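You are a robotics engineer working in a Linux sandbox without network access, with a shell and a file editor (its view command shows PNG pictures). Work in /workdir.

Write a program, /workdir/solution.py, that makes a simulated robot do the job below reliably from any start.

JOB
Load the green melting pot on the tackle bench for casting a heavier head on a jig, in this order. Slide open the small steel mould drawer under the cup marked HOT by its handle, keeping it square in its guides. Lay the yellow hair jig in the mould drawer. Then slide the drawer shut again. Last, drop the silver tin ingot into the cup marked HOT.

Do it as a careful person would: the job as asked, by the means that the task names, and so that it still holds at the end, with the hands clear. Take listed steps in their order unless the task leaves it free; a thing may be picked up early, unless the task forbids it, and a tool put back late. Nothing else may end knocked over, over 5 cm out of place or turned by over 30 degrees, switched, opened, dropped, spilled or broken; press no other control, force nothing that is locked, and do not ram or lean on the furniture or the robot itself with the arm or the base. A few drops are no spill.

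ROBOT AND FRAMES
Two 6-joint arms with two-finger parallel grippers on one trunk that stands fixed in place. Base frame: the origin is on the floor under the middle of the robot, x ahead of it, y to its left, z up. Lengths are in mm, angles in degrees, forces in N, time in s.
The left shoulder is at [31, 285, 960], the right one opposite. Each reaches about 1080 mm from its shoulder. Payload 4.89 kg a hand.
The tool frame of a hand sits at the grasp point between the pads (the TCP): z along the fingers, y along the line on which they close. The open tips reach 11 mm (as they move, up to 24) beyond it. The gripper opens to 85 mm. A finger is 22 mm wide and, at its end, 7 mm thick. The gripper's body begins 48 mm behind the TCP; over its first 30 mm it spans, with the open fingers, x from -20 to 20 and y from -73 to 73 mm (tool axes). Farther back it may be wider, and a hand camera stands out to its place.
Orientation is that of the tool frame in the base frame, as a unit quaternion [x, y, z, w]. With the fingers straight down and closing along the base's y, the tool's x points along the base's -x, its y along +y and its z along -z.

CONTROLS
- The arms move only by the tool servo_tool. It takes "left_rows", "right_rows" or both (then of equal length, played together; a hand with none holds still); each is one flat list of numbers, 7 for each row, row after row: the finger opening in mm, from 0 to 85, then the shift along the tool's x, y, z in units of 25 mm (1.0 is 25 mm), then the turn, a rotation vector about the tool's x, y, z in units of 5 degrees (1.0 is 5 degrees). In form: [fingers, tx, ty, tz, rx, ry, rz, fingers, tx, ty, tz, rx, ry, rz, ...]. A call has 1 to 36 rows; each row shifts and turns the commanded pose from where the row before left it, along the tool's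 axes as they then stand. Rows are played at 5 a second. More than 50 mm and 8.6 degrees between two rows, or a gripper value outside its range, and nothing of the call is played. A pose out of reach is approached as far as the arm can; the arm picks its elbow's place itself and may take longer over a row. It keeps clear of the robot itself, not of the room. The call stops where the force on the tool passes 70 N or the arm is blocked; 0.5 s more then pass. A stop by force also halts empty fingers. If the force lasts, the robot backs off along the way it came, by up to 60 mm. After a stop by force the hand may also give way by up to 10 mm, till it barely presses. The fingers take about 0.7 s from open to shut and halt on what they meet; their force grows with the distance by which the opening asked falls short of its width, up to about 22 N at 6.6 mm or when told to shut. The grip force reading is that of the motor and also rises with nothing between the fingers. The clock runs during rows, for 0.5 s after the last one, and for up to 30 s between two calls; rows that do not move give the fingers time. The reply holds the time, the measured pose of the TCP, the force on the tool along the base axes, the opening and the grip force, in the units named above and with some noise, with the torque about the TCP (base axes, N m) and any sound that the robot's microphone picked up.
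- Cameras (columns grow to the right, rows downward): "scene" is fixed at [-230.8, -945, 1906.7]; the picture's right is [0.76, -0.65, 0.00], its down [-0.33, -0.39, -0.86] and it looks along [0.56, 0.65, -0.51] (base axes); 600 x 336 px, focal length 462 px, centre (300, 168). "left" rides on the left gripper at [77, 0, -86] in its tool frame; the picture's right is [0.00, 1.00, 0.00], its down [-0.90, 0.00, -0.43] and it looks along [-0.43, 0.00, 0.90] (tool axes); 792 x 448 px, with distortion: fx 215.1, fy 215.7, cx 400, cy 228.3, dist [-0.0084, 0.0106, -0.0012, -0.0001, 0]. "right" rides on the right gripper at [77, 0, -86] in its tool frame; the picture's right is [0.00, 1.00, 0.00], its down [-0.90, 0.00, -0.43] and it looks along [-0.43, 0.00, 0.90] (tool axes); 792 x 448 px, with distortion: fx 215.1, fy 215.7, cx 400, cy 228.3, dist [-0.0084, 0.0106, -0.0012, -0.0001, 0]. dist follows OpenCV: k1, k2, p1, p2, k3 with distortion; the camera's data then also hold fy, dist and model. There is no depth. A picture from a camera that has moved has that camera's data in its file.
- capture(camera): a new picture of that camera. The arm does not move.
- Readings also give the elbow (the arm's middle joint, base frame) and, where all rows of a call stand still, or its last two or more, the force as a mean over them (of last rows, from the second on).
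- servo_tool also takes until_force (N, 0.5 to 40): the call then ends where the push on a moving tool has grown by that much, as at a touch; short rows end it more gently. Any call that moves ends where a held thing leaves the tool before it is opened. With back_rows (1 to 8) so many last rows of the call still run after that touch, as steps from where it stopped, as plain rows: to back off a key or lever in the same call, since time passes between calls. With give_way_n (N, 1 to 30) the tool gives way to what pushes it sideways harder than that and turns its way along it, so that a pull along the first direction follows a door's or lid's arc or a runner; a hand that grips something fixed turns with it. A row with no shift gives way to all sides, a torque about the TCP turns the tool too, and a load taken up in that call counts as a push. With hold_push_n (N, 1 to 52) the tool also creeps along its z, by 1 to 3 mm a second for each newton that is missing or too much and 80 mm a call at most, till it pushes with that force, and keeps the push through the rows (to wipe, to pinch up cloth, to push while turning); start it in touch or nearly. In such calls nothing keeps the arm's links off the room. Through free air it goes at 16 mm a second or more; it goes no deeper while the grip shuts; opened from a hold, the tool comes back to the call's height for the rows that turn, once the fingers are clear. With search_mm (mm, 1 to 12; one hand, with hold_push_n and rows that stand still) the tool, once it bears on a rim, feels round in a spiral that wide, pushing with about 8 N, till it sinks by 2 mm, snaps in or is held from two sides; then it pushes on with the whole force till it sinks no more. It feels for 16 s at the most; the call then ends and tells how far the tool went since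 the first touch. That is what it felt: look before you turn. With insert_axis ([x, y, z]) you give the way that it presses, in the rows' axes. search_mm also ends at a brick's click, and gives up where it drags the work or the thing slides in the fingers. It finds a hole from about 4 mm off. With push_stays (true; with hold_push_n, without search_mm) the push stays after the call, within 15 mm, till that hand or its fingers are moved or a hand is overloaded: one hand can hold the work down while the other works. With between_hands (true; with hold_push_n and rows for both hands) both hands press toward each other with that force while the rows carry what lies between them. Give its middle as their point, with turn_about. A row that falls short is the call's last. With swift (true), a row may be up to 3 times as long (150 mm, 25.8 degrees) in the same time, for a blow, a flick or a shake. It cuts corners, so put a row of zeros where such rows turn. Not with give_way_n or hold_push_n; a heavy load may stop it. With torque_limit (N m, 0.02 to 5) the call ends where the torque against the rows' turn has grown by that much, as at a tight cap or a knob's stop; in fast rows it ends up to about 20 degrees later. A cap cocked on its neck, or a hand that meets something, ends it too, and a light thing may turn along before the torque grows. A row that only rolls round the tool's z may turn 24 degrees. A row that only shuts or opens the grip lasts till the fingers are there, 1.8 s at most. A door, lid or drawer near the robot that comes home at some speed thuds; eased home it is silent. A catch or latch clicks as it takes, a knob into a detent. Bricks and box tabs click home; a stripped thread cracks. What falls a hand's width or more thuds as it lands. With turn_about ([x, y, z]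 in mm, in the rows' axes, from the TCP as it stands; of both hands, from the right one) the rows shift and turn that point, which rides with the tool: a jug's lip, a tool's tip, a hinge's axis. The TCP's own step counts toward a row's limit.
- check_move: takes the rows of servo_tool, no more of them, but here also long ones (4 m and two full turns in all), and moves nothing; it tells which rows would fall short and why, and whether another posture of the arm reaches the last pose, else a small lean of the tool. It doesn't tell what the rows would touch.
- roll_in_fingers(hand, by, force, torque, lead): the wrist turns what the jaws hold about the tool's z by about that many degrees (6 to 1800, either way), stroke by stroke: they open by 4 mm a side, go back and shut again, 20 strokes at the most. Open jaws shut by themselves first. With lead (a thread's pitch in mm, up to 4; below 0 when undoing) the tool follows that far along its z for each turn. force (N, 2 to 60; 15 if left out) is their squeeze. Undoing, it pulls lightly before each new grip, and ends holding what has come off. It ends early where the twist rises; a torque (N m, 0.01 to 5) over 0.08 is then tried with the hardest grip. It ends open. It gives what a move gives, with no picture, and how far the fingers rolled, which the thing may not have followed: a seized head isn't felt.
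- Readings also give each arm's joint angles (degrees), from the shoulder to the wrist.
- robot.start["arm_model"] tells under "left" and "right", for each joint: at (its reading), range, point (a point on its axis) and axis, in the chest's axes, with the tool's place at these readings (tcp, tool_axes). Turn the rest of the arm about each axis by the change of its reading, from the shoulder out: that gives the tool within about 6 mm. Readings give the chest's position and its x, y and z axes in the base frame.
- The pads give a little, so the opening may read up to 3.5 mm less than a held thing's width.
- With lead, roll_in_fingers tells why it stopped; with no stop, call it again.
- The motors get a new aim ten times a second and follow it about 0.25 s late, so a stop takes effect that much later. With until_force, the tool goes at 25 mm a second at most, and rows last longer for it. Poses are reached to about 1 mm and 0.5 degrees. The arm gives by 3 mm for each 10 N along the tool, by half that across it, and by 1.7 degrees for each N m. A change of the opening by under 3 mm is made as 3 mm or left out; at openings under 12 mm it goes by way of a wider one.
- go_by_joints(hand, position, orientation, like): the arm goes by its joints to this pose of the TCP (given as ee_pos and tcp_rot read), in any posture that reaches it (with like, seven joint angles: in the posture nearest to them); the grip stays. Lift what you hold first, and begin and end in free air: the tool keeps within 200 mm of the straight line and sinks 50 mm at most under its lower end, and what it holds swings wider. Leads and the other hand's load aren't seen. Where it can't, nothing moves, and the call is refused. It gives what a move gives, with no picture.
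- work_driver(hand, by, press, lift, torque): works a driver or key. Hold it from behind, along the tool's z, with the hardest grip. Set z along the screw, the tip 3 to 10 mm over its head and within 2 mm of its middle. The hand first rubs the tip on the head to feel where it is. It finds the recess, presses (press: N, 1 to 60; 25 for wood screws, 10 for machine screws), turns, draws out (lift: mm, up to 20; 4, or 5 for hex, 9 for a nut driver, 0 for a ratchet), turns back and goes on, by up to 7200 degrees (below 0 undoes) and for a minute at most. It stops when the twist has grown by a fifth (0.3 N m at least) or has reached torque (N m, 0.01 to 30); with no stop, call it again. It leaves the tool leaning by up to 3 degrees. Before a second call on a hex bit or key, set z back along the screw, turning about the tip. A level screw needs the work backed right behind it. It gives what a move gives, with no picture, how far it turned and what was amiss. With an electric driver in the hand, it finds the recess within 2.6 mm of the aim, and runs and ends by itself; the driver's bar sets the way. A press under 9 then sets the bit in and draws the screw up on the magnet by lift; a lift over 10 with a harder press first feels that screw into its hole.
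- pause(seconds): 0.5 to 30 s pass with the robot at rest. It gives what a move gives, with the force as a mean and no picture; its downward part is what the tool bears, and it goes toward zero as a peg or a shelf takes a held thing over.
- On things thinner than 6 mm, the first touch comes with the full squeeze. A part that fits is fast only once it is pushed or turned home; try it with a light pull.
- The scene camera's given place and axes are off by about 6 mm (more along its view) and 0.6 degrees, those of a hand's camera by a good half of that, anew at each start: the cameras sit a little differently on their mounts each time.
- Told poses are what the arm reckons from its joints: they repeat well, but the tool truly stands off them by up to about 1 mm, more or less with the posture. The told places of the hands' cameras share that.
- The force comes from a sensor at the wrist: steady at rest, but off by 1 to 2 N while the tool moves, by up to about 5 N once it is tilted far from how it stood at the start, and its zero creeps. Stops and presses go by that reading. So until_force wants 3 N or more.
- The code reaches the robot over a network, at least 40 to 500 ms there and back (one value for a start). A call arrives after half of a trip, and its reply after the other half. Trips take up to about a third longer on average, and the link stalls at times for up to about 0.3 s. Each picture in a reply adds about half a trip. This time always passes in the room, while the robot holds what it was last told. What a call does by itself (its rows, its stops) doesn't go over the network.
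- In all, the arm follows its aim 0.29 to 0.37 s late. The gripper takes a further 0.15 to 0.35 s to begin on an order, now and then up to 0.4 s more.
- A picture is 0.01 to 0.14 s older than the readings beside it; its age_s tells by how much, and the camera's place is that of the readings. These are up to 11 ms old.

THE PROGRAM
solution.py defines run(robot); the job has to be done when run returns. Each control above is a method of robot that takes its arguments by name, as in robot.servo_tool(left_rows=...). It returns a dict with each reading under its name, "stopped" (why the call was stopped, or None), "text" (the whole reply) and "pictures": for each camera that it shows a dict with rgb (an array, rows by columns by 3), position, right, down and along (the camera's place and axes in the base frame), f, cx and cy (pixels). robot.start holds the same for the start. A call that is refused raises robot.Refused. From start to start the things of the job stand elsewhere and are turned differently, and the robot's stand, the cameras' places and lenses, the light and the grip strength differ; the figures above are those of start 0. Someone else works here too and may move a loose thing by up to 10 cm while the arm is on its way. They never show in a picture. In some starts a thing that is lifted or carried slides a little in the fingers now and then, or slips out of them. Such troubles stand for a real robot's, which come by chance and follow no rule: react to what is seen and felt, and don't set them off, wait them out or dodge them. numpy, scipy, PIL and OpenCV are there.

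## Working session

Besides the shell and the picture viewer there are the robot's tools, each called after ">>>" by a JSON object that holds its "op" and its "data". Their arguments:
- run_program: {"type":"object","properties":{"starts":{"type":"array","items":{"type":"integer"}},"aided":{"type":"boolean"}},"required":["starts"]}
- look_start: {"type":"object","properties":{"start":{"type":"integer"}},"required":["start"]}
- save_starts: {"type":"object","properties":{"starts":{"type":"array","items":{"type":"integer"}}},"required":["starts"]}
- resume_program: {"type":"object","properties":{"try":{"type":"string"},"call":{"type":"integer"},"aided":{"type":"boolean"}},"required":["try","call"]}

Start 0 reads:
time_s: 0.0
left_ee_pos: [428.1, 202.0, 1246.7]
left_tcp_rot: [0.0, 1.0, 0.0, 0.0]
left_contact_force: [0.0, 0.0, 0.0]
left_wrist_torque: [0.0, 0.0, 0.0]
left_finger_gap: 85.3
left_gripper_force: 0.1
left_joint angles: [12.4, -9.5, 0.0, 83.2, 73.8, 90.0, 12.4]
left_elbow: [-10.2, 428.1, 1379.1]
right_ee_pos: [450.0, -150.7, 1216.7]
right_tcp_rot: [-0.001, 1.0, 0.0, 0.001]
right_contact_force: [0.0, 0.0, 0.0]
right_wrist_torque: [0.0, 0.0, 0.0]
right_finger_gap: 85.3
right_gripper_force: 0.2
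right_joint angles: [18.2, -4.2, 0.0, 83.2, 79.2, 90.0, 18.2]
right_elbow: [29.0, -423.1, 1383.9]
chest position: [-0.0, -0.2, 960.0]
chest axes: [[1.0, 0.0004, 0.0], [-0.0004, 1.0, 0.0], [0.0, 0.0, 1.0]]
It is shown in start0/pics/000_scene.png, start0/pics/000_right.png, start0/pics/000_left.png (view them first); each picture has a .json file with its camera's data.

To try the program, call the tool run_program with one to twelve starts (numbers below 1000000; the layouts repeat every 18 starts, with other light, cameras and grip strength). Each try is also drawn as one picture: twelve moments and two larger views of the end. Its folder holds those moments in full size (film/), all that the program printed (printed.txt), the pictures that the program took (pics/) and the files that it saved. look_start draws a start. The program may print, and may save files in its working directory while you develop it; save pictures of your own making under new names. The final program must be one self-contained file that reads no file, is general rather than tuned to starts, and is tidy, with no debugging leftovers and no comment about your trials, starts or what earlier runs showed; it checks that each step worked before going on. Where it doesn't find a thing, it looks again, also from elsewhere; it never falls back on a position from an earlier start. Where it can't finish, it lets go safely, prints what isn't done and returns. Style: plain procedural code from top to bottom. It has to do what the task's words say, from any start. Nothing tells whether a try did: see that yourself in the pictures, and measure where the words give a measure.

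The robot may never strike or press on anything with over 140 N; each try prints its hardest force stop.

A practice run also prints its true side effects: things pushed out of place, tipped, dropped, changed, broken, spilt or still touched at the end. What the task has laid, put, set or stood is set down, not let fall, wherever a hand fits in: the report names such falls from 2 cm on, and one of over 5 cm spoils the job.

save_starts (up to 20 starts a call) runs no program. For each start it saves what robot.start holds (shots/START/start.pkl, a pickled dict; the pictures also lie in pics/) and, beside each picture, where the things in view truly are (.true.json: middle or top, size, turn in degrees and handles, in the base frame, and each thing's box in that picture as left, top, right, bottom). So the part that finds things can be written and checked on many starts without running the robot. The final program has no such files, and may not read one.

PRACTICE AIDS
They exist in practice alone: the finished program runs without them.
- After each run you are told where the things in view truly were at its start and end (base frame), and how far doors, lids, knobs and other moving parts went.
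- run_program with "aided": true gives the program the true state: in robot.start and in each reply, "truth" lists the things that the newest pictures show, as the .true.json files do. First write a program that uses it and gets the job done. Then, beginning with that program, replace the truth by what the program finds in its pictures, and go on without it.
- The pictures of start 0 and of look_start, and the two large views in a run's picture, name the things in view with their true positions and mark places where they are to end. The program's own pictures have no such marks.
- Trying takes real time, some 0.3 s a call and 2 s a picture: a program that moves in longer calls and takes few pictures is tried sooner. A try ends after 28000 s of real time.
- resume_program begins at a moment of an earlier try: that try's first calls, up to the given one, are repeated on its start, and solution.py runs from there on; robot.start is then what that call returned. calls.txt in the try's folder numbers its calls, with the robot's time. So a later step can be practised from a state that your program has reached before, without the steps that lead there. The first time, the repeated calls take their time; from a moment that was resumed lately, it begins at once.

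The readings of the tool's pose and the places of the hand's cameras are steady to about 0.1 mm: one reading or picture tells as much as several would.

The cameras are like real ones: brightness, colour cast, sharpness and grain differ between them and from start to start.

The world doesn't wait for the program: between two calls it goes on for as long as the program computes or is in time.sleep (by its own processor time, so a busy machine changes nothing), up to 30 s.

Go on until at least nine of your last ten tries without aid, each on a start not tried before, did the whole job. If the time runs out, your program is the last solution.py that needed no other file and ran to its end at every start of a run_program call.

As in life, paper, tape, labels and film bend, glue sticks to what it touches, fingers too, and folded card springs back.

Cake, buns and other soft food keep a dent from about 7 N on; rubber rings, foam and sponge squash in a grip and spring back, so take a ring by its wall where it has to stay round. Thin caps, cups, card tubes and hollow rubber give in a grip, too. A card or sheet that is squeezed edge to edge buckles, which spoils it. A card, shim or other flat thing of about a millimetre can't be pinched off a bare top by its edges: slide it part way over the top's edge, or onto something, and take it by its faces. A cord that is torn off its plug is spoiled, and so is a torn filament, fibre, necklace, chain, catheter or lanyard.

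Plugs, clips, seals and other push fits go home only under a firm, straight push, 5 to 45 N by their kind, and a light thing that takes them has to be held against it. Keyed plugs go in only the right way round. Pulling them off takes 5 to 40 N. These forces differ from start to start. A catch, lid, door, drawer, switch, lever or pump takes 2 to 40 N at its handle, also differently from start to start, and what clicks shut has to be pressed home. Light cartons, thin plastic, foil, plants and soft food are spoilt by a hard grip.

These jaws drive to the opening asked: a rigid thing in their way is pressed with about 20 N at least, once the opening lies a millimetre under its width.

```bash
cd /workdir; ls -laR . | head -50; cat start0/pics/*.json; nproc; free -g; python3 -c "import sys,cv2,numpy,scipy;print(sys.version,cv2.__version__,numpy.__version__,scipy.__version__)"
```

```text
.:
total 16
drwxr-xr-x  4 agent agent 4096 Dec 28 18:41 .
drwxr-xr-x 22 root  root  4096 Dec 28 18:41 ..
drwxr-xr-x  2 agent agent 4096 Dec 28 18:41 pics
drwxr-xr-x  3 agent agent 4096 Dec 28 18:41 start0

./pics:
total 8
drwxr-xr-x 2 agent agent 4096 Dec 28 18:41 .
drwxr-xr-x 4 agent agent 4096 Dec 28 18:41 ..

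./start0:
total 12
drwxr-xr-x 3 agent agent 4096 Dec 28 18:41 .
drwxr-xr-x 4 agent agent 4096 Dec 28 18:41 ..
drwxr-xr-x 2 agent agent 4096 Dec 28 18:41 pics

./start0/pics:
total 1216
drwxr-xr-x 2 agent agent   4096 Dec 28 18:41 .
drwxr-xr-x 3 agent agent   4096 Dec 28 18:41 ..
-rw-r--r-- 1 agent agent    275 Jan  1  1970 000_left.json
-rw-r--r-- 1 agent agent 455373 Jan  1  1970 000_left.png
-rw-r--r-- 1 agent agent    271 Jan  1  1970 000_right.json
-rw-r--r-- 1 agent agent 455433 Jan  1  1970 000_right.png
-rw-r--r-- 1 agent agent    198 Jan  1  1970 000_scene.json
-rw-r--r-- 1 agent agent 306592 Jan  1  1970 000_scene.png
{"position": [351.2, 201.5, 1333.3], "right": [-0.0014, 1.0, -0.0012], "down": [0.9021, 0.0018, 0.4315], "along": [0.4315, -0.0005, -0.9021], "f": 215.1, "cx": 400.0, "cy": 228.3, "fy": 215.7, "dist": [-0.0084, 0.0106, -0.0012, -0.0001, 0], "model": "radial", "age_s": 0.125}{"position": [372.9, -150.3, 1302.7], "right": [-0.0022, 1.0, -0.0011], "down": [0.9013, 0.0025, 0.4331], "along": [0.4331, -0.0, -0.9013], "f": 215.1, "cx": 400.0, "cy": 228.3, "fy": 215.7, "dist": [-0.0084, 0.0106, -0.0012, -0.0001, 0], "model": "radial", "age_s": 0.1}{"position": [-230.8, -945.0, 1906.7], "right": [0.7597, -0.6502, 0.0], "down": [-0.3326, -0.3886, -0.8593], "along": [0.5587, 0.6528, -0.5115], "f": 461.6, "cx": 300.0, "cy": 168.0, "age_s": 0.132}2
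               total        used        free      shared  buff/cache   available
Mem:               3           0           3           0           0           3
Swap:              0           0           0
3.13.15 (main, Aug  5 2026, 12:25:43) [GCC 15.3.0] 4.12.0 2.3.5 1.16.1
```

View /workdir/start0/pics/000_scene.png

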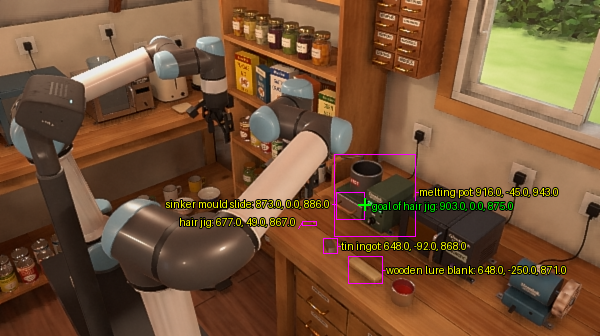

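View /workdir/start0/pics/000_right.png

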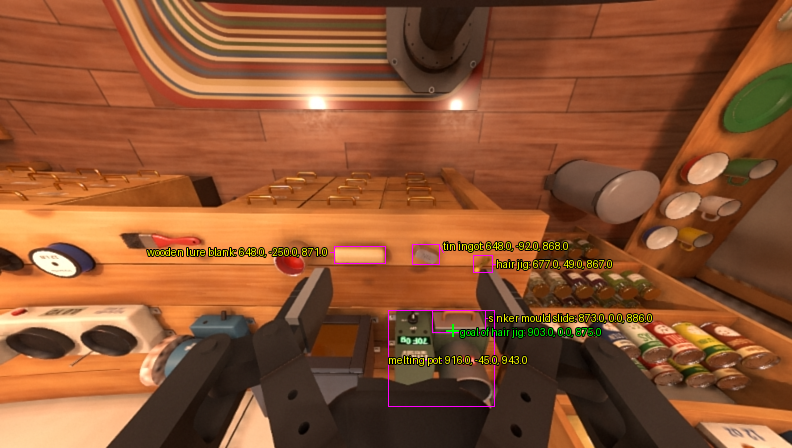

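View /workdir/start0/pics/000_left.png

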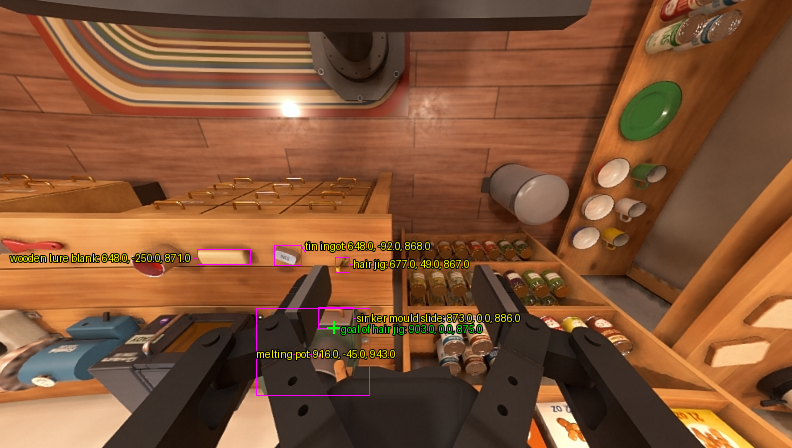

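>>> {"op": "save_starts", "data": {"starts": [0,1,2,3,4,5,6,7,8,9,10,11,12,13,14,15,16,17]}}

```text
shots/0: start.pkl, pics/000_scene.true.json, pics/000_right.true.json, pics/000_left.true.json
shots/1: start.pkl, pics/000_scene.true.json, pics/000_right.true.json, pics/000_left.true.json
shots/2: start.pkl, pics/000_scene.true.json, pics/000_right.true.json, pics/000_left.true.json
shots/3: start.pkl, pics/000_scene.true.json, pics/000_right.true.json, pics/000_left.true.json
shots/4: start.pkl, pics/000_scene.true.json, pics/000_right.true.json, pics/000_left.true.json
shots/5: start.pkl, pics/000_scene.true.json, pics/000_right.true.json, pics/000_left.true.json
shots/6: start.pkl, pics/000_scene.true.json, pics/000_right.true.json, pics/000_left.true.json
shots/7: start.pkl, pics/000_scene.true.json, pics/000_right.true.json, pics/000_left.true.json
shots/8: start.pkl, pics/000_scene.true.json, pics/000_right.true.json, pics/000_left.true.json
shots/9: start.pkl, pics/000_scene.true.json, pics/000_right.true.json, pics/000_left.true.json
shots/10: start.pkl, pics/000_scene.true.json, pics/000_right.true.json, pics/000_left.true.json
shots/11: start.pkl, pics/000_scene.true.json, pics/000_right.true.json, pics/000_left.true.json
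shots/12: start.pkl, pics/000_scene.true.json, pics/000_right.true.json, pics/000_left.true.json
shots/13: start.pkl, pics/000_scene.true.json, pics/000_right.true.json, pics/000_left.true.json
shots/14: start.pkl, pics/000_scene.true.json, pics/000_right.true.json, pics/000_left.true.json
shots/15: start.pkl, pics/000_scene.true.json, pics/000_right.true.json, pics/000_left.true.json
shots/16: start.pkl, pics/000_scene.true.json, pics/000_right.true.json, pics/000_left.true.json
shots/17: start.pkl, pics/000_scene.true.json, pics/000_right.true.json, pics/000_left.true.json
```

```bash
cd /workdir; ls shots/0/pics; cat shots/0/pics/*.true.json; python3 -c "
import pickle
d=pickle.load(open('shots/0/start.pkl','rb'))
for k,v in d.items():
    if k=='pictures':
        for c,p in v.items(): print(c,{a:(b if a!='rgb' else b.shape) for a,b in p.items()})
    else: print(k,repr(v))
"
```

```text
000_left.json
000_left.png
000_left.true.json
000_right.json
000_right.png
000_right.true.json
000_scene.json
000_scene.png
000_scene.true.json
{"time_s": 0.0, "things": [{"name": "sinker mould slide", "centre": [873.0, 0.0, 886.0], "handles": [[804.0, 0.0, 896.0]], "moves": "slides", "axis": [-1.0, 0.0, 0.0], "now": 0.0, "shut_open": [0.0, 109.0], "box": [318, 307, 353, 328]}, {"name": "hair jig", "centre": [677.0, 49.0, 867.0], "size": [52.0, 18.0, 14.0], "yaw": -35.0, "tilt": 0, "foot_top_z": [860.0, 874.0], "box": [335, 257, 349, 272]}, {"name": "sinker mould slide inside", "top": [903.0, 0.0, 875.0], "size": [106.0, 98.0], "yaw": -90.0}, {"name": "tin ingot", "centre": [648.0, -92.0, 868.0], "size": [64.0, 34.0, 16.0], "yaw": -115.0, "tilt": 0, "foot_top_z": [860.0, 876.0], "box": [274, 245, 301, 265]}, {"name": "melting pot", "centre": [916.0, -45.0, 943.0], "size": [240.0, 165.0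, 166.0], "yaw": 90.0, "tilt": 0, "foot_top_z": [860.0, 1026.0], "box": [256, 308, 369, 395]}, {"name": "wooden lure blank", "centre": [648.0, -250.0, 871.0], "size": [120.0, 40.0, 22.0], "yaw": -90.0, "tilt": 0, "foot_top_z": [860.0, 882.0], "box": [197, 249, 250, 264]}]}{"time_s": 0.0, "things": [{"name": "sinker mould slide", "centre": [873.0, 0.0, 886.0], "handles": [[804.0, 0.0, 896.0]], "moves": "slides", "axis": [-1.0, 0.0, 0.0], "now": 0.0, "shut_open": [0.0, 109.0], "box": [432, 310, 485, 332]}, {"name": "hair jig", "centre": [677.0, 49.0, 867.0], "size": [52.0, 18.0, 14.0], "yaw": -35.0, "tilt": 0, "foot_top_z": [860.0, 874.0], "box": [473, 255, 492, 272]}, {"name": "sinker mould slide inside", "top": [903.0, 0.0, 875.0], "size": [106.0, 98.0], "yaw": -90.0}, {"name": "tin ingot", "centre": [648.0, -92.0, 868.0], "size": [64.0, 34.0, 16.0], "yaw": -115.0, "tilt": 0, "foot_top_z": [860.0, 876.0], "box": [412, 244, 439, 264]}, {"name": "melting pot", "centre": [916.0, -45.0, 943.0], "size": [240.0, 165.0, 166.0], "yaw": 90.0, "tilt": 0, "foot_top_z": [860.0, 1026.0], "box": [388, 310, 494, 406]}, {"name": "wooden lure blank", "centre": [648.0, -250.0, 871.0], "size": [120.0, 40.0, 22.0], "yaw": -90.0, "tilt": 0, "foot_top_z": [860.0, 882.0], "box": [334, 246, 385, 263]}]}{"time_s": 0.0, "things": [{"name": "sinker mould slide", "centre": [873.0, 0.0, 886.0], "handles": [[804.0, 0.0, 896.0]], "moves": "slides", "axis": [-1.0, 0.0, 0.0], "now": 0.0, "shut_open": [0.0, 109.0], "box": [336, 192, 364, 219]}, {"name": "hair jig", "centre": [677.0, 49.0, 867.0], "size": [52.0, 18.0, 14.0], "yaw": -35.0, "tilt": 0, "foot_top_z": [860.0, 874.0], "box": [302, 221, 316, 225]}, {"name": "sinker mould slide inside", "top": [903.0, 0.0, 875.0], "size": [106.0, 98.0], "yaw": -90.0},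 {"name": "tin ingot", "centre": [648.0, -92.0, 868.0], "size": [64.0, 34.0, 16.0], "yaw": -115.0, "tilt": 0, "foot_top_z": [860.0, 876.0], "box": [323, 238, 337, 253]}, {"name": "melting pot", "centre": [916.0, -45.0, 943.0], "size": [240.0, 165.0, 166.0], "yaw": 90.0, "tilt": 0, "foot_top_z": [860.0, 1026.0], "box": [334, 154, 415, 236]}, {"name": "wooden lure blank", "centre": [648.0, -250.0, 871.0], "size": [120.0, 40.0, 22.0], "yaw": -90.0, "tilt": 0, "foot_top_z": [860.0, 882.0], "box": [348, 256, 382, 283]}]}stopped None
text 'time_s: 0.0\nleft_ee_pos: [428.1, 202.0, 1246.7]\nleft_tcp_rot: [0.0, 1.0, 0.0, 0.0]\nleft_contact_force: [0.0, 0.0, 0.0]\nleft_wrist_torque: [0.0, 0.0, 0.0]\nleft_finger_gap: 85.3\nleft_gripper_force: 0.1\nleft_joint angles: [12.4, -9.5, 0.0, 83.2, 73.8, 90.0, 12.4]\nleft_elbow: [-10.2, 428.1, 1379.1]\nright_ee_pos: [450.0, -150.7, 1216.7]\nright_tcp_rot: [-0.001, 1.0, 0.0, 0.001]\nright_contact_force: [0.0, 0.0, 0.0]\nright_wrist_torque: [0.0, 0.0, 0.0]\nright_finger_gap: 85.3\nright_gripper_force: 0.2\nright_joint angles: [18.2, -4.2, 0.0, 83.2, 79.2, 90.0, 18.2]\nright_elbow: [29.0, -423.1, 1383.9]\nchest position: [-0.0, -0.2, 960.0]\nchest axes: [[1.0, 0.0004, 0.0], [-0.0004, 1.0, 0.0], [0.0, 0.0, 1.0]]'
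time_s 0.0
left_ee_pos [428.1, 202.0, 1246.7]
left_tcp_rot [0.0, 1.0, 0.0, 0.0]
left_contact_force [0.0, 0.0, 0.0]
left_wrist_torque [0.0, 0.0, 0.0]
left_finger_gap 85.3
left_gripper_force 0.1
left_joint angles [12.4, -9.5, 0.0, 83.2, 73.8, 90.0, 12.4]
left_elbow [-10.2, 428.1, 1379.1]
right_ee_pos [450.0, -150.7, 1216.7]
right_tcp_rot [-0.001, 1.0, 0.0, 0.001]
right_contact_force [0.0, 0.0, 0.0]
right_wrist_torque [0.0, 0.0, 0.0]
right_finger_gap 85.3
right_gripper_force 0.2
right_joint angles [18.2, -4.2, 0.0, 83.2, 79.2, 90.0, 18.2]
right_elbow [29.0, -423.1, 1383.9]
chest position [-0.0, -0.2, 960.0]
chest axes [[1.0, 0.0004, 0.0], [-0.0004, 1.0, 0.0], [0.0, 0.0, 1.0]]
scene {'position': array([-230.8, -945. , 1906.7]), 'right': array([ 0.7597, -0.6502,  0.    ]), 'down': array([-0.3326, -0.3886, -0.8593]), 'along': array([ 0.5587,  0.6528, -0.5115]), 'f': 461.6, 'cx': 300.0, 'cy': 168.0, 'age_s': 0.132, 'rgb': (336, 600, 3)}
right {'position': array([ 372.9, -150.3, 1302.7]), 'right': array([-0.0022,  1.    , -0.0011]), 'down': array([0.9013, 0.0025, 0.4331]), 'along': array([ 0.4331, -0.    , -0.9013]), 'f': 215.1, 'cx': 400.0, 'cy': 228.3, 'fy': 215.7, 'dist': array([-0.0084,  0.0106, -0.0012, -0.0001,  0.    ]), 'model': 'radial', 'age_s': 0.1, 'rgb': (448, 792, 3)}
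left {'position': array([ 351.2,  201.5, 1333.3]), 'right': array([-0.0014,  1.    , -0.0012]), 'down': array([0.9021, 0.0018, 0.4315]), 'along': array([ 4.315e-01, -5.000e-04, -9.021e-01]), 'f': 215.1, 'cx': 400.0, 'cy': 228.3, 'fy': 215.7, 'dist': array([-0.0084,  0.0106, -0.0012, -0.0001,  0.    ]), 'model': 'radial', 'age_s': 0.125, 'rgb': (448, 792, 3)}
arm_model {'left': {'at': [12.41, -9.48, 0.0, 83.24, 73.81, 90.01, 12.42], 'range': [[-170.0, 170.0], [-95.0, 112.0], [0.0, 0.0], [2.0, 164.0], [-66.0, 273.0], [-170.0, 170.0], [-175.0, 175.0]], 'point': [[60.0, 420.0, 0.0], [30.3, 285.2, 0.0], [30.3, 285.2, 0.0], [-9.8, 428.2, 419.2], [357.7, 347.3, 528.8], [330.4, 223.3, 528.8], [428.2, 201.8, 428.8]], 'axis': [[0.0, 0.0, -1.0], [0.215, 0.9766, 0.0], [0.0, 0.0, 0.0], [0.215, 0.9766, 0.0], [-0.215, -0.9766, 0.0], [0.9766, -0.215, 0.0006], [-0.0007, -0.0001, 1.0]], 'slides': [False, False, False, False, False, False, False], 'tcp': [428.3, 201.8, 286.8], 'tool_axes': [[-1.0, -0.0001, -0.0007], [-0.0001, 1.0, 0.0001], [0.0007, 0.0001, -1.0]]}, 'right': {'at': [18.2, -4.18, 0.0, 83.21, 79.15, 90.02, 18.16], 'range': [[-170.0, 170.0], [-95.0, 112.0], [0.0, 0.0], [2.0, 164.0], [-66.0, 273.0], [-170.0, 170.0], [-175.0, 175.0]], 'point': [[60.0, -420.0, 0.0], [16.9, -288.9, 0.0], [16.9, -288.9, 0.0], [28.4, -423.0, 423.9], [394.0, -302.8, 498.5], [354.3, -182.2, 498.5], [449.5, -150.9, 398.7]], 'axis': [[0.0, 0.0, 1.0], [-0.3124, 0.95, 0.0], [0.0, 0.0, 0.0], [-0.3124, 0.95, 0.0], [0.3124, -0.95, 0.0], [-0.95, -0.3124, -0.0022], [0.0022, 0.0003, -1.0]], 'slides': [False, False, False, False, False, False, False], 'tcp': [449.8, -150.9, 256.6], 'tool_axes': [[-1.0, -0.0008, -0.0022], [-0.0008, 1.0, 0.0003], [0.0022, 0.0003, -1.0]]}}
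```

```bash
cd /workdir; cat > tab.py <<'E'
import json,pickle,sys
for s in map(int,sys.argv[1:]):
    d=pickle.load(open(f'shots/{s}/start.pkl','rb'))
    th={}
    for c in ['scene','left','right']:
        for t in json.load(open(f'shots/{s}/pics/000_{c}.true.json'))['things']:
            th.setdefault(t['name'],t)
    print('==',s,d['left_ee_pos'],d['right_ee_pos'],d['chest position'],d['pictures']['scene']['position'],d['pictures']['left']['f'],d['pictures']['right']['f'],d['pictures']['left']['rgb'].shape, d['left_tcp_rot'],d['right_tcp_rot'])
    for n in sorted(th):
        t=th[n]; print('   ',n,{k:v for k,v in t.items() if k not in('name','box','moves','tilt','now')})
E
python3 tab.py $(seq 0 17)
python3 - <<'E'
from PIL import Image
import pickle
for c,nc in [('scene',3),('right',2),('left',2)]:
    ims=[Image.fromarray(pickle.load(open(f'/workdir/shots/{s}/start.pkl','rb'))['pictures'][c]['rgb']) for s in range(18)]
    w,h=ims[0].size
    per=9 if c=='scene' else 6
    for k in range(0,18,per):
        M=Image.new('RGB',(w*nc,h*3))
        for i,im in enumerate(ims[k:k+per]): M.paste(im,((i%nc)*w,(i//nc)*h))
        M.save(f'/workdir/pics/m_{c}_{k}.png')
E
```

```text
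== 0 [428.1, 202.0, 1246.7] [450.0, -150.7, 1216.7] [-0.0, -0.2, 960.0] [-230.8 -945.  1906.7] 215.1 215.1 (448, 792, 3) [0.0, 1.0, 0.0, 0.0] [-0.001, 1.0, 0.0, 0.001]
    hair jig {'centre': [677.0, 49.0, 867.0], 'size': [52.0, 18.0, 14.0], 'yaw': -35.0, 'foot_top_z': [860.0, 874.0]}
    melting pot {'centre': [916.0, -45.0, 943.0], 'size': [240.0, 165.0, 166.0], 'yaw': 90.0, 'foot_top_z': [860.0, 1026.0]}
    sinker mould slide {'centre': [873.0, 0.0, 886.0], 'handles': [[804.0, 0.0, 896.0]], 'axis': [-1.0, 0.0, 0.0], 'shut_open': [0.0, 109.0]}
    sinker mould slide inside {'top': [903.0, 0.0, 875.0], 'size': [106.0, 98.0], 'yaw': -90.0}
    tin ingot {'centre': [648.0, -92.0, 868.0], 'size': [64.0, 34.0, 16.0], 'yaw': -115.0, 'foot_top_z': [860.0, 876.0]}
    wooden lure blank {'centre': [648.0, -250.0, 871.0], 'size': [120.0, 40.0, 22.0], 'yaw': -90.0, 'foot_top_z': [860.0, 882.0]}
== 1 [449.9, 149.0, 1216.3] [355.9, -154.5, 1302.5] [0.1, -0.1, 960.0] [ 290.  -820.8 1905.8] 215.1 215.1 (448, 792, 3) [0.001, 1.0, 0.0, 0.0] [0.0, 1.0, 0.0, 0.0]
    canning jar {'centre': [601.0, 438.0, 1361.0], 'size': [78.0, 78.0, 123.0], 'yaw': -50.0, 'foot_top_z': [1300.0, 1423.0]}
    corn meal box {'centre': [653.0, 390.0, 1105.0], 'size': [110.0, 50.0, 170.0], 'yaw': -40.0, 'foot_top_z': [1020.0, 1190.0]}
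    hair jig {'centre': [646.0, -175.0, 867.0], 'size': [52.0, 18.0, 14.0], 'yaw': 22.0, 'foot_top_z': [860.0, 874.0]}
    lid {'centre': [601.0, 438.0, 1419.0], 'size': [66.0, 66.0, 15.0], 'yaw': -50.0, 'foot_top_z': [1411.0, 1426.0]}
    melting pot {'centre': [821.0, 50.0, 943.0], 'size': [240.0, 165.0, 166.0], 'yaw': 135.0, 'foot_top_z': [860.0, 1026.0]}
    pour lever {'centre': [684.0, 82.0, 1056.0], 'handles': [[667.0, 66.0, 1060.0]], 'axis': [0.71, -0.71, 0.0], 'pivot': [776.0, 168.0, 1030.0], 'shut_open': [0.0, 22.0]}
    rolled oats box {'centre': [540.0, 497.0, 1115.0], 'size': [130.0, 60.0, 190.0], 'yaw': -57.0, 'foot_top_z': [1020.0, 1210.0]}
    sinker mould slide {'centre': [758.0, 51.0, 886.0], 'handles': [[710.0, 3.0, 896.0]], 'axis': [-0.71, -0.71, 0.0], 'shut_open': [0.0, 109.0]}
    tin ingot {'centre': [698.0, 138.0, 868.0], 'size': [64.0, 34.0, 16.0], 'yaw': -156.0, 'foot_top_z': [860.0, 876.0]}
== 2 [407.2, 243.3, 1265.0] [386.0, -42.2, 1216.9] [0.1, 0.0, 959.9] [ 114.4  695.3 1591.6] 215.1 215.1 (448, 792, 3) [-0.001, 1.0, 0.0, 0.0] [-0.001, 1.0, 0.001, 0.002]
    corn meal box {'centre': [788.0, 414.0, 1105.0], 'size': [110.0, 50.0, 170.0], 'yaw': -85.0, 'foot_top_z': [1020.0, 1190.0]}
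    curing box door {'centre': [588.0, -218.0, 955.0], 'handles': [[552.0, -283.0, 954.0]], 'axis': [0.0, 0.0, -1.0], 'pivot': [582.0, -132.0, 860.0], 'shut_open': [0.0, 110.0]}
    hair jig {'centre': [402.0, 64.0, 867.0], 'size': [52.0, 18.0, 14.0], 'yaw': 72.0, 'foot_top_z': [860.0, 874.0]}
    melting pot {'centre': [665.0, 55.0, 943.0], 'size': [240.0, 165.0, 166.0], 'yaw': 90.0, 'foot_top_z': [860.0, 1026.0]}
    melting pot dial {'centre': [573.0, -20.0, 900.0], 'handles': [[566.0, -20.0, 900.0]], 'axis': [1.0, 0.0, 0.0], 'pivot': [583.0, -20.0, 900.0], 'shut_open': [0.0, 200.0]}
    pour lever {'centre': [591.0, 175.0, 1056.0], 'handles': [[568.0, 175.0, 1060.0]], 'axis': [0.0, -1.0, 0.0], 'pivot': [718.0, 170.0, 1030.0], 'shut_open': [0.0, 22.0]}
    sinker mould slide {'centre': [623.0, 100.0, 886.0], 'handles': [[554.0, 100.0, 896.0]], 'axis': [-1.0, 0.0, 0.0], 'shut_open': [0.0, 109.0]}
    tin ingot {'centre': [396.0, 250.0, 868.0], 'size': [64.0, 34.0, 16.0], 'yaw': 130.0, 'foot_top_z': [860.0, 876.0]}
    wooden lure blank {'centre': [398.0, -200.0, 871.0], 'size': [120.0, 40.0, 22.0], 'yaw': -90.0, 'foot_top_z': [860.0, 882.0]}
== 3 [407.7, 242.2, 1268.4] [373.6, -104.2, 1309.1] [-0.2, 0.0, 960.1] [ 204.5  630.6 1514.7] 215.1 215.1 (448, 792, 3) [0.001, 1.0, 0.0, 0.0] [0.0, 1.0, 0.0, 0.0]
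    hair jig {'centre': [615.0, 206.0, 867.0], 'size': [52.0, 18.0, 14.0], 'yaw': 39.0, 'foot_top_z': [860.0, 874.0]}
    melting pot {'centre': [866.0, 5.0, 943.0], 'size': [240.0, 165.0, 166.0], 'yaw': 90.0, 'foot_top_z': [860.0, 1026.0]}
    sinker mould slide {'centre': [823.0, 50.0, 886.0], 'handles': [[754.0, 50.0, 896.0]], 'axis': [-1.0, 0.0, 0.0], 'shut_open': [0.0, 109.0]}
    tin ingot {'centre': [661.0, -53.0, 868.0], 'size': [64.0, 34.0, 16.0], 'yaw': -149.0, 'foot_top_z': [860.0, 876.0]}
== 4 [342.0, 182.1, 1291.8] [435.1, -188.9, 1247.6] [0.0, -0.1, 960.0] [ -101.4 -1207.1  1907.9] 215.1 215.1 (448, 792, 3) [0.0, 1.0, 0.0, 0.001] [0.0, 1.0, 0.0, 0.0]
    canning jar {'centre': [735.0, 385.0, 1361.0], 'size': [78.0, 78.0, 123.0], 'yaw': -95.0, 'foot_top_z': [1300.0, 1423.0]}
    curing box door {'centre': [537.0, -318.0, 955.0], 'handles': [[502.0, -383.0, 954.0]], 'axis': [0.0, 0.0, -1.0], 'pivot': [532.0, -232.0, 860.0], 'shut_open': [0.0, 110.0]}
    curing start button {'centre': [532.0, -445.0, 910.0], 'handles': [[528.0, -445.0, 910.0]], 'axis': [1.0, 0.0, 0.0], 'shut_open': [0.0, 4.0]}
    hair jig {'centre': [473.0, -122.0, 867.0], 'size': [52.0, 18.0, 14.0], 'yaw': -104.0, 'foot_top_z': [860.0, 874.0]}
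    melting pot {'centre': [616.0, -45.0, 943.0], 'size': [240.0, 165.0, 166.0], 'yaw': 90.0, 'foot_top_z': [860.0, 1026.0]}
    melting pot dial {'centre': [523.0, -120.0, 900.0], 'handles': [[516.0, -120.0, 900.0]], 'axis': [1.0, 0.0, 0.0], 'pivot': [533.0, -120.0, 900.0], 'shut_open': [0.0, 200.0]}
    pour lever {'centre': [541.0, 74.0, 1056.0], 'handles': [[518.0, 75.0, 1060.0]], 'axis': [0.0, -1.0, 0.0], 'pivot': [668.0, 70.0, 1030.0], 'shut_open': [0.0, 22.0]}
    sinker mould slide {'centre': [573.0, 0.0, 886.0], 'handles': [[504.0, 0.0, 896.0]], 'axis': [-1.0, 0.0, 0.0], 'shut_open': [0.0, 109.0]}
    tin ingot {'centre': [311.0, 143.0, 868.0], 'size': [64.0, 34.0, 16.0], 'yaw': -7.0, 'foot_top_z': [860.0, 876.0]}
    wooden lure blank {'centre': [318.0, -360.0, 871.0], 'size': [120.0, 40.0, 22.0], 'yaw': -90.0, 'foot_top_z': [860.0, 882.0]}
== 5 [432.1, 193.1, 1262.0] [376.7, -91.7, 1297.7] [-0.0, 0.1, 960.0] [ 352.1  577.5 1616.5] 215.1 215.1 (448, 792, 3) [0.0, 1.0, -0.001, -0.001] [0.0, 1.0, 0.0, 0.0]
    hair jig {'centre': [693.0, -82.0, 867.0], 'size': [52.0, 18.0, 14.0], 'yaw': 146.0, 'foot_top_z': [860.0, 874.0]}
    melting pot {'centre': [816.0, 55.0, 943.0], 'size': [240.0, 165.0, 166.0], 'yaw': 90.0, 'foot_top_z': [860.0, 1026.0]}
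    pour lever {'centre': [741.0, 174.0, 1056.0], 'handles': [[718.0, 175.0, 1060.0]], 'axis': [0.0, -1.0, 0.0], 'pivot': [868.0, 170.0, 1030.0], 'shut_open': [0.0, 22.0]}
    sinker mould slide {'centre': [773.0, 100.0, 886.0], 'handles': [[704.0, 100.0, 896.0]], 'axis': [-1.0, 0.0, 0.0], 'shut_open': [0.0, 109.0]}
    tin ingot {'centre': [482.0, -60.0, 868.0], 'size': [64.0, 34.0, 16.0], 'yaw': 12.0, 'foot_top_z': [860.0, 876.0]}
== 6 [443.8, 166.7, 1244.2] [350.4, -166.9, 1304.8] [0.0, 0.1, 960.0] [ 162.9 -539.4 1525. ] 215.1 215.1 (448, 792, 3) [0.0, 1.0, 0.0, -0.001] [0.001, 1.0, 0.004, 0.001]
    hair jig {'centre': [691.0, -132.0, 867.0], 'size': [52.0, 18.0, 14.0], 'yaw': 15.0, 'foot_top_z': [860.0, 874.0]}
    melting pot {'centre': [866.0, -95.0, 943.0], 'size': [240.0, 165.0, 166.0], 'yaw': 90.0, 'foot_top_z': [860.0, 1026.0]}
    pour lever {'centre': [791.0, 24.0, 1056.0], 'handles': [[768.0, 25.0, 1060.0]], 'axis': [0.0, -1.0, 0.0], 'pivot': [918.0, 20.0, 1030.0], 'shut_open': [0.0, 22.0]}
    sinker mould slide {'centre': [823.0, -50.0, 886.0], 'handles': [[754.0, -50.0, 896.0]], 'axis': [-1.0, 0.0, 0.0], 'shut_open': [0.0, 109.0]}
    tin ingot {'centre': [615.0, 53.0, 868.0], 'size': [64.0, 34.0, 16.0], 'yaw': -138.0, 'foot_top_z': [860.0, 876.0]}
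== 7 [335.7, 194.8, 1337.0] [460.8, -112.5, 1216.1] [-0.1, 0.0, 960.0] [ 207.8  667.5 1535.6] 215.1 215.1 (448, 792, 3) [0.0, 1.0, 0.0, 0.0] [0.0, 1.0, 0.0, 0.0]
    curing box door {'centre': [637.0, -218.0, 955.0], 'handles': [[602.0, -283.0, 954.0]], 'axis': [0.0, 0.0, -1.0], 'pivot': [632.0, -132.0, 860.0], 'shut_open': [0.0, 110.0]}
    curing start button {'centre': [632.0, -345.0, 910.0], 'handles': [[628.0, -345.0, 910.0]], 'axis': [1.0, 0.0, 0.0], 'shut_open': [0.0, 4.0]}
    hair jig {'centre': [497.0, -121.0, 867.0], 'size': [52.0, 18.0, 14.0], 'yaw': 177.0, 'foot_top_z': [860.0, 874.0]}
    melting pot {'centre': [716.0, 55.0, 943.0], 'size': [240.0, 165.0, 166.0], 'yaw': 90.0, 'foot_top_z': [860.0, 1026.0]}
    melting pot dial {'centre': [623.0, -20.0, 900.0], 'handles': [[616.0, -20.0, 900.0]], 'axis': [1.0, 0.0, 0.0], 'pivot': [633.0, -20.0, 900.0], 'shut_open': [0.0, 200.0]}
    pour lever {'centre': [641.0, 174.0, 1056.0], 'handles': [[618.0, 175.0, 1060.0]], 'axis': [0.0, -1.0, 0.0], 'pivot': [768.0, 170.0, 1030.0], 'shut_open': [0.0, 22.0]}
    sinker mould slide {'centre': [673.0, 100.0, 886.0], 'handles': [[604.0, 100.0, 896.0]], 'axis': [-1.0, 0.0, 0.0], 'shut_open': [0.0, 109.0]}
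    tin ingot {'centre': [396.0, 247.0, 868.0], 'size': [64.0, 34.0, 16.0], 'yaw': 135.0, 'foot_top_z': [860.0, 876.0]}
    wooden lure blank {'centre': [594.0, -260.0, 871.0], 'size': [120.0, 40.0, 22.0], 'yaw': -90.0, 'foot_top_z': [860.0, 882.0]}
== 8 [472.4, 301.4, 1240.3] [439.3, -178.3, 1263.2] [0.0, 0.1, 959.9] [  94.1  372.6 1782.3] 215.1 215.1 (448, 792, 3) [0.0, 1.0, 0.0, 0.0] [-0.001, 1.0, 0.0, -0.001]
    corn meal box {'centre': [838.0, 414.0, 1105.0], 'size': [110.0, 50.0, 170.0], 'yaw': -85.0, 'foot_top_z': [1020.0, 1190.0]}
    curing box door {'centre': [638.0, -218.0, 955.0], 'handles': [[602.0, -283.0, 954.0]], 'axis': [0.0, 0.0, -1.0], 'pivot': [632.0, -132.0, 860.0], 'shut_open': [0.0, 110.0]}
    curing start button {'centre': [632.0, -345.0, 910.0], 'handles': [[628.0, -345.0, 910.0]], 'axis': [1.0, 0.0, 0.0], 'shut_open': [0.0, 4.0]}
    hair jig {'centre': [410.0, 33.0, 867.0], 'size': [52.0, 18.0, 14.0], 'yaw': -160.0, 'foot_top_z': [860.0, 874.0]}
    melting pot {'centre': [715.0, 55.0, 943.0], 'size': [240.0, 165.0, 166.0], 'yaw': 90.0, 'foot_top_z': [860.0, 1026.0]}
    melting pot dial {'centre': [623.0, -20.0, 900.0], 'handles': [[616.0, -20.0, 900.0]], 'axis': [1.0, 0.0, 0.0], 'pivot': [633.0, -20.0, 900.0], 'shut_open': [0.0, 200.0]}
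    pour lever {'centre': [641.0, 175.0, 1056.0], 'handles': [[618.0, 175.0, 1060.0]], 'axis': [0.0, -1.0, 0.0], 'pivot': [768.0, 170.0, 1030.0], 'shut_open': [0.0, 22.0]}
    sinker mould slide {'centre': [673.0, 100.0, 886.0], 'handles': [[604.0, 100.0, 896.0]], 'axis': [-1.0, 0.0, 0.0], 'shut_open': [0.0, 109.0]}
    tin ingot {'centre': [546.0, -81.0, 868.0], 'size': [64.0, 34.0, 16.0], 'yaw': -30.0, 'foot_top_z': [860.0, 876.0]}
    wooden lure blank {'centre': [491.0, -260.0, 871.0], 'size': [120.0, 40.0, 22.0], 'yaw': -90.0, 'foot_top_z': [860.0, 882.0]}
== 9 [338.7, 189.2, 1342.3] [358.1, -149.1, 1327.1] [-0.0, -0.0, 960.0] [ 149.7  584.5 1536.5] 215.1 215.1 (448, 792, 3) [0.0, 1.0, 0.0, 0.0] [0.0, 1.0, 0.002, 0.0]
    hair jig {'centre': [513.0, 47.0, 867.0], 'size': [52.0, 18.0, 14.0], 'yaw': 56.0, 'foot_top_z': [860.0, 874.0]}
    melting pot {'centre': [766.0, 5.0, 943.0], 'size': [240.0, 165.0, 166.0], 'yaw': 90.0, 'foot_top_z': [860.0, 1026.0]}
    sinker mould slide {'centre': [723.0, 50.0, 886.0], 'handles': [[654.0, 50.0, 896.0]], 'axis': [-1.0, 0.0, 0.0], 'shut_open': [0.0, 109.0]}
    tin ingot {'centre': [581.0, -105.0, 868.0], 'size': [64.0, 34.0, 16.0], 'yaw': 136.0, 'foot_top_z': [860.0, 876.0]}
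== 10 [391.8, 267.3, 1292.0] [385.9, -40.1, 1216.1] [-0.1, 0.1, 959.9] [ 255.6   58.9 1847.5] 215.1 215.1 (448, 792, 3) [-0.001, 1.0, 0.0, 0.0] [0.0, 1.0, 0.001, 0.001]
    curing box door {'centre': [638.0, -218.0, 955.0], 'handles': [[602.0, -283.0, 954.0]], 'axis': [0.0, 0.0, -1.0], 'pivot': [632.0, -132.0, 860.0], 'shut_open': [0.0, 110.0]}
    hair jig {'centre': [606.0, 180.0, 867.0], 'size': [52.0, 18.0, 14.0], 'yaw': -38.0, 'foot_top_z': [860.0, 874.0]}
    melting pot {'centre': [715.0, 55.0, 943.0], 'size': [240.0, 165.0, 166.0], 'yaw': 90.0, 'foot_top_z': [860.0, 1026.0]}
    melting pot dial {'centre': [623.0, -20.0, 900.0], 'handles': [[616.0, -20.0, 900.0]], 'axis': [1.0, 0.0, 0.0], 'pivot': [633.0, -20.0, 900.0], 'shut_open': [0.0, 200.0]}
    pour lever {'centre': [641.0, 175.0, 1056.0], 'handles': [[618.0, 175.0, 1060.0]], 'axis': [0.0, -1.0, 0.0], 'pivot': [768.0, 170.0, 1030.0], 'shut_open': [0.0, 22.0]}
    sinker mould slide {'centre': [673.0, 100.0, 886.0], 'handles': [[604.0, 100.0, 896.0]], 'axis': [-1.0, 0.0, 0.0], 'shut_open': [0.0, 109.0]}
    tin ingot {'centre': [378.0, 213.0, 868.0], 'size': [64.0, 34.0, 16.0], 'yaw': 8.0, 'foot_top_z': [860.0, 876.0]}
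    wooden lure blank {'centre': [495.0, -260.0, 871.0], 'size': [120.0, 40.0, 22.0], 'yaw': -90.0, 'foot_top_z': [860.0, 882.0]}
== 11 [360.3, 143.1, 1276.5] [515.2, -221.5, 1215.9] [-0.2, 0.0, 959.8] [  90.5  518.4 1522.3] 215.1 215.1 (448, 792, 3) [0.0, 1.0, 0.0, 0.0] [0.0, 1.0, 0.0, 0.0]
    curing box door {'centre': [687.0, -218.0, 955.0], 'handles': [[652.0, -283.0, 954.0]], 'axis': [0.0, 0.0, -1.0], 'pivot': [682.0, -132.0, 860.0], 'shut_open': [0.0, 110.0]}
    curing start button {'centre': [682.0, -345.0, 910.0], 'handles': [[678.0, -345.0, 910.0]], 'axis': [1.0, 0.0, 0.0], 'shut_open': [0.0, 4.0]}
    hair jig {'centre': [503.0, -170.0, 867.0], 'size': [52.0, 18.0, 14.0], 'yaw': -86.0, 'foot_top_z': [860.0, 874.0]}
    melting pot {'centre': [766.0, 55.0, 943.0], 'size': [240.0, 165.0, 166.0], 'yaw': 90.0, 'foot_top_z': [860.0, 1026.0]}
    melting pot dial {'centre': [673.0, -20.0, 900.0], 'handles': [[666.0, -20.0, 900.0]], 'axis': [1.0, 0.0, 0.0], 'pivot': [683.0, -20.0, 900.0], 'shut_open': [0.0, 200.0]}
    pot of red paint {'centre': [592.0, -410.0, 885.0], 'size': [68.0, 66.0, 50.0], 'yaw': -90.0, 'foot_top_z': [860.0, 910.0]}
    pour lever {'centre': [691.0, 174.0, 1056.0], 'handles': [[668.0, 175.0, 1060.0]], 'axis': [0.0, -1.0, 0.0], 'pivot': [818.0, 170.0, 1030.0], 'shut_open': [0.0, 22.0]}
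    sinker mould slide {'centre': [723.0, 100.0, 886.0], 'handles': [[654.0, 100.0, 896.0]], 'axis': [-1.0, 0.0, 0.0], 'shut_open': [0.0, 109.0]}
    tin ingot {'centre': [504.0, -17.0, 868.0], 'size': [64.0, 34.0, 16.0], 'yaw': -54.0, 'foot_top_z': [860.0, 876.0]}
    wooden lure blank {'centre': [592.0, -260.0, 871.0], 'size': [120.0, 40.0, 22.0], 'yaw': -90.0, 'foot_top_z': [860.0, 882.0]}
== 12 [368.9, 121.3, 1251.0] [420.4, -219.8, 1253.6] [0.1, -0.0, 959.8] [  -2.  -688.6 1537. ] 215.1 215.1 (448, 792, 3) [0.0, 1.0, 0.0, 0.0] [-0.001, 1.0, 0.0, 0.0]
    corn meal box {'centre': [738.0, 314.0, 1105.0], 'size': [110.0, 50.0, 170.0], 'yaw': -85.0, 'foot_top_z': [1020.0, 1190.0]}
    curing box door {'centre': [538.0, -318.0, 955.0], 'handles': [[502.0, -383.0, 954.0]], 'axis': [0.0, 0.0, -1.0], 'pivot': [532.0, -232.0, 860.0], 'shut_open': [0.0, 110.0]}
    curing start button {'centre': [532.0, -445.0, 910.0], 'handles': [[528.0, -445.0, 910.0]], 'axis': [1.0, 0.0, 0.0], 'shut_open': [0.0, 4.0]}
    hair jig {'centre': [270.0, -105.0, 867.0], 'size': [52.0, 18.0, 14.0], 'yaw': -125.0, 'foot_top_z': [860.0, 874.0]}
    melting pot {'centre': [616.0, -45.0, 943.0], 'size': [240.0, 165.0, 166.0], 'yaw': 90.0, 'foot_top_z': [860.0, 1026.0]}
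    melting pot dial {'centre': [523.0, -120.0, 900.0], 'handles': [[516.0, -120.0, 900.0]], 'axis': [1.0, 0.0, 0.0], 'pivot': [533.0, -120.0, 900.0], 'shut_open': [0.0, 200.0]}
    pour lever {'centre': [541.0, 75.0, 1056.0], 'handles': [[518.0, 75.0, 1060.0]], 'axis': [0.0, -1.0, 0.0], 'pivot': [668.0, 70.0, 1030.0], 'shut_open': [0.0, 22.0]}
    sinker mould slide {'centre': [573.0, 0.0, 886.0], 'handles': [[504.0, 0.0, 896.0]], 'axis': [-1.0, 0.0, 0.0], 'shut_open': [0.0, 109.0]}
    tin ingot {'centre': [338.0, 84.0, 868.0], 'size': [64.0, 34.0, 16.0], 'yaw': -156.0, 'foot_top_z': [860.0, 876.0]}
    wooden lure blank {'centre': [348.0, -409.0, 871.0], 'size': [120.0, 40.0, 22.0], 'yaw': -90.0, 'foot_top_z': [860.0, 882.0]}
== 13 [508.4, 321.8, 1244.9] [380.9, -73.0, 1216.1] [0.4, 0.0, 960.1] [ 163.   217.3 1874.6] 215.1 215.1 (448, 792, 3) [0.0, 1.0, 0.0, 0.0] [0.0, 1.0, 0.0, 0.0]
    corn meal box {'centre': [838.0, 414.0, 1105.0], 'size': [110.0, 50.0, 170.0], 'yaw': -85.0, 'foot_top_z': [1020.0, 1190.0]}
    curing box door {'centre': [637.0, -218.0, 955.0], 'handles': [[602.0, -283.0, 954.0]], 'axis': [0.0, 0.0, -1.0], 'pivot': [632.0, -132.0, 860.0], 'shut_open': [0.0, 110.0]}
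    hair jig {'centre': [423.0, -19.0, 867.0], 'size': [52.0, 18.0, 14.0], 'yaw': 65.0, 'foot_top_z': [860.0, 874.0]}
    melting pot {'centre': [716.0, 55.0, 943.0], 'size': [240.0, 165.0, 166.0], 'yaw': 90.0, 'foot_top_z': [860.0, 1026.0]}
    melting pot dial {'centre': [623.0, -20.0, 900.0], 'handles': [[616.0, -20.0, 900.0]], 'axis': [1.0, 0.0, 0.0], 'pivot': [633.0, -20.0, 900.0], 'shut_open': [0.0, 200.0]}
    pour lever {'centre': [641.0, 174.0, 1056.0], 'handles': [[618.0, 175.0, 1060.0]], 'axis': [0.0, -1.0, 0.0], 'pivot': [768.0, 170.0, 1030.0], 'shut_open': [0.0, 22.0]}
    rolled oats box {'centre': [833.0, 569.0, 1115.0], 'size': [130.0, 60.0, 190.0], 'yaw': -102.0, 'foot_top_z': [1020.0, 1210.0]}
    sinker mould slide {'centre': [673.0, 100.0, 886.0], 'handles': [[604.0, 100.0, 896.0]], 'axis': [-1.0, 0.0, 0.0], 'shut_open': [0.0, 109.0]}
    tin ingot {'centre': [599.0, 153.0, 868.0], 'size': [64.0, 34.0, 16.0], 'yaw': 127.0, 'foot_top_z': [860.0, 876.0]}
    wooden lure blank {'centre': [448.0, -305.0, 871.0], 'size': [120.0, 40.0, 22.0], 'yaw': -90.0, 'foot_top_z': [860.0, 882.0]}
== 14 [339.5, 186.6, 1305.7] [371.2, -113.9, 1262.9] [0.0, 0.0, 960.0] [ 207.9  598.1 1554.8] 215.1 215.1 (448, 792, 3) [0.001, 1.0, 0.0, -0.001] [0.0, 1.0, 0.0, 0.0]
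    curing box door {'centre': [637.0, -218.0, 955.0], 'handles': [[602.0, -283.0, 954.0]], 'axis': [0.0, 0.0, -1.0], 'pivot': [632.0, -132.0, 860.0], 'shut_open': [0.0, 110.0]}
    hair jig {'centre': [559.0, 47.0, 867.0], 'size': [52.0, 18.0, 14.0], 'yaw': 2.0, 'foot_top_z': [860.0, 874.0]}
    melting pot {'centre': [716.0, 55.0, 943.0], 'size': [240.0, 165.0, 166.0], 'yaw': 90.0, 'foot_top_z': [860.0, 1026.0]}
    pour lever {'centre': [641.0, 174.0, 1056.0], 'handles': [[618.0, 175.0, 1060.0]], 'axis': [0.0, -1.0, 0.0], 'pivot': [768.0, 170.0, 1030.0], 'shut_open': [0.0, 22.0]}
    sinker mould slide {'centre': [673.0, 100.0, 886.0], 'handles': [[604.0, 100.0, 896.0]], 'axis': [-1.0, 0.0, 0.0], 'shut_open': [0.0, 109.0]}
    tin ingot {'centre': [493.0, -30.0, 868.0], 'size': [64.0, 34.0, 16.0], 'yaw': -13.0, 'foot_top_z': [860.0, 876.0]}
    wooden lure blank {'centre': [403.0, -260.0, 871.0], 'size': [120.0, 40.0, 22.0], 'yaw': -90.0, 'foot_top_z': [860.0, 882.0]}
== 15 [392.5, 267.4, 1295.2] [450.0, -149.8, 1245.8] [0.0, -0.0, 960.1] [ 388.2  600.2 1712.7] 215.1 215.1 (448, 792, 3) [-0.002, 1.0, 0.001, 0.0] [0.0, 1.0, 0.0, 0.0]
    hair jig {'centre': [716.0, -73.0, 867.0], 'size': [52.0, 18.0, 14.0], 'yaw': 12.0, 'foot_top_z': [860.0, 874.0]}
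    melting pot {'centre': [1016.0, 55.0, 943.0], 'size': [240.0, 165.0, 166.0], 'yaw': 90.0, 'foot_top_z': [860.0, 1026.0]}
    sinker mould slide {'centre': [973.0, 100.0, 886.0], 'handles': [[904.0, 100.0, 896.0]], 'axis': [-1.0, 0.0, 0.0], 'shut_open': [0.0, 109.0]}
    tin ingot {'centre': [724.0, 204.0, 868.0], 'size': [64.0, 34.0, 16.0], 'yaw': -22.0, 'foot_top_z': [860.0, 876.0]}
== 16 [478.3, 291.8, 1237.6] [374.5, -101.6, 1237.4] [-0.0, -0.0, 960.1] [ 242.4 -569.3 1358.5] 215.1 215.1 (448, 792, 3) [0.0, 1.0, 0.0, 0.0] [0.0, 1.0, 0.0, 0.0]
    hair jig {'centre': [692.0, -63.0, 867.0], 'size': [52.0, 18.0, 14.0], 'yaw': -36.0, 'foot_top_z': [860.0, 874.0]}
    melting pot {'centre': [866.0, 5.0, 943.0], 'size': [240.0, 165.0, 166.0], 'yaw': 90.0, 'foot_top_z': [860.0, 1026.0]}
    pour lever {'centre': [791.0, 124.0, 1056.0], 'handles': [[768.0, 125.0, 1060.0]], 'axis': [0.0, -1.0, 0.0], 'pivot': [918.0, 120.0, 1030.0], 'shut_open': [0.0, 22.0]}
    sinker mould slide {'centre': [823.0, 50.0, 886.0], 'handles': [[754.0, 50.0, 896.0]], 'axis': [-1.0, 0.0, 0.0], 'shut_open': [0.0, 109.0]}
    sinker mould slide inside {'top': [853.0, 50.0, 875.0], 'size': [106.0, 98.0], 'yaw': -90.0}
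    tin ingot {'centre': [745.0, 116.0, 868.0], 'size': [64.0, 34.0, 16.0], 'yaw': -168.0, 'foot_top_z': [860.0, 876.0]}
== 17 [426.0, 207.5, 1254.2] [416.5, -226.4, 1283.1] [0.1, 0.1, 960.0] [ 412.1 -624.4 1595.6] 215.1 215.1 (448, 792, 3) [0.0, 1.0, 0.0, -0.001] [-0.001, 1.0, -0.001, 0.001]
    hair jig {'centre': [710.0, 62.0, 867.0], 'size': [52.0, 18.0, 14.0], 'yaw': 56.0, 'foot_top_z': [860.0, 874.0]}
    melting pot {'centre': [916.0, -45.0, 943.0], 'size': [240.0, 165.0, 166.0], 'yaw': 90.0, 'foot_top_z': [860.0, 1026.0]}
    sinker mould slide {'centre': [873.0, 0.0, 886.0], 'handles': [[804.0, 0.0, 896.0]], 'axis': [-1.0, 0.0, 0.0], 'shut_open': [0.0, 109.0]}
    tin ingot {'centre': [620.0, -67.0, 868.0], 'size': [64.0, 34.0, 16.0], 'yaw': 70.0, 'foot_top_z': [860.0, 876.0]}
```

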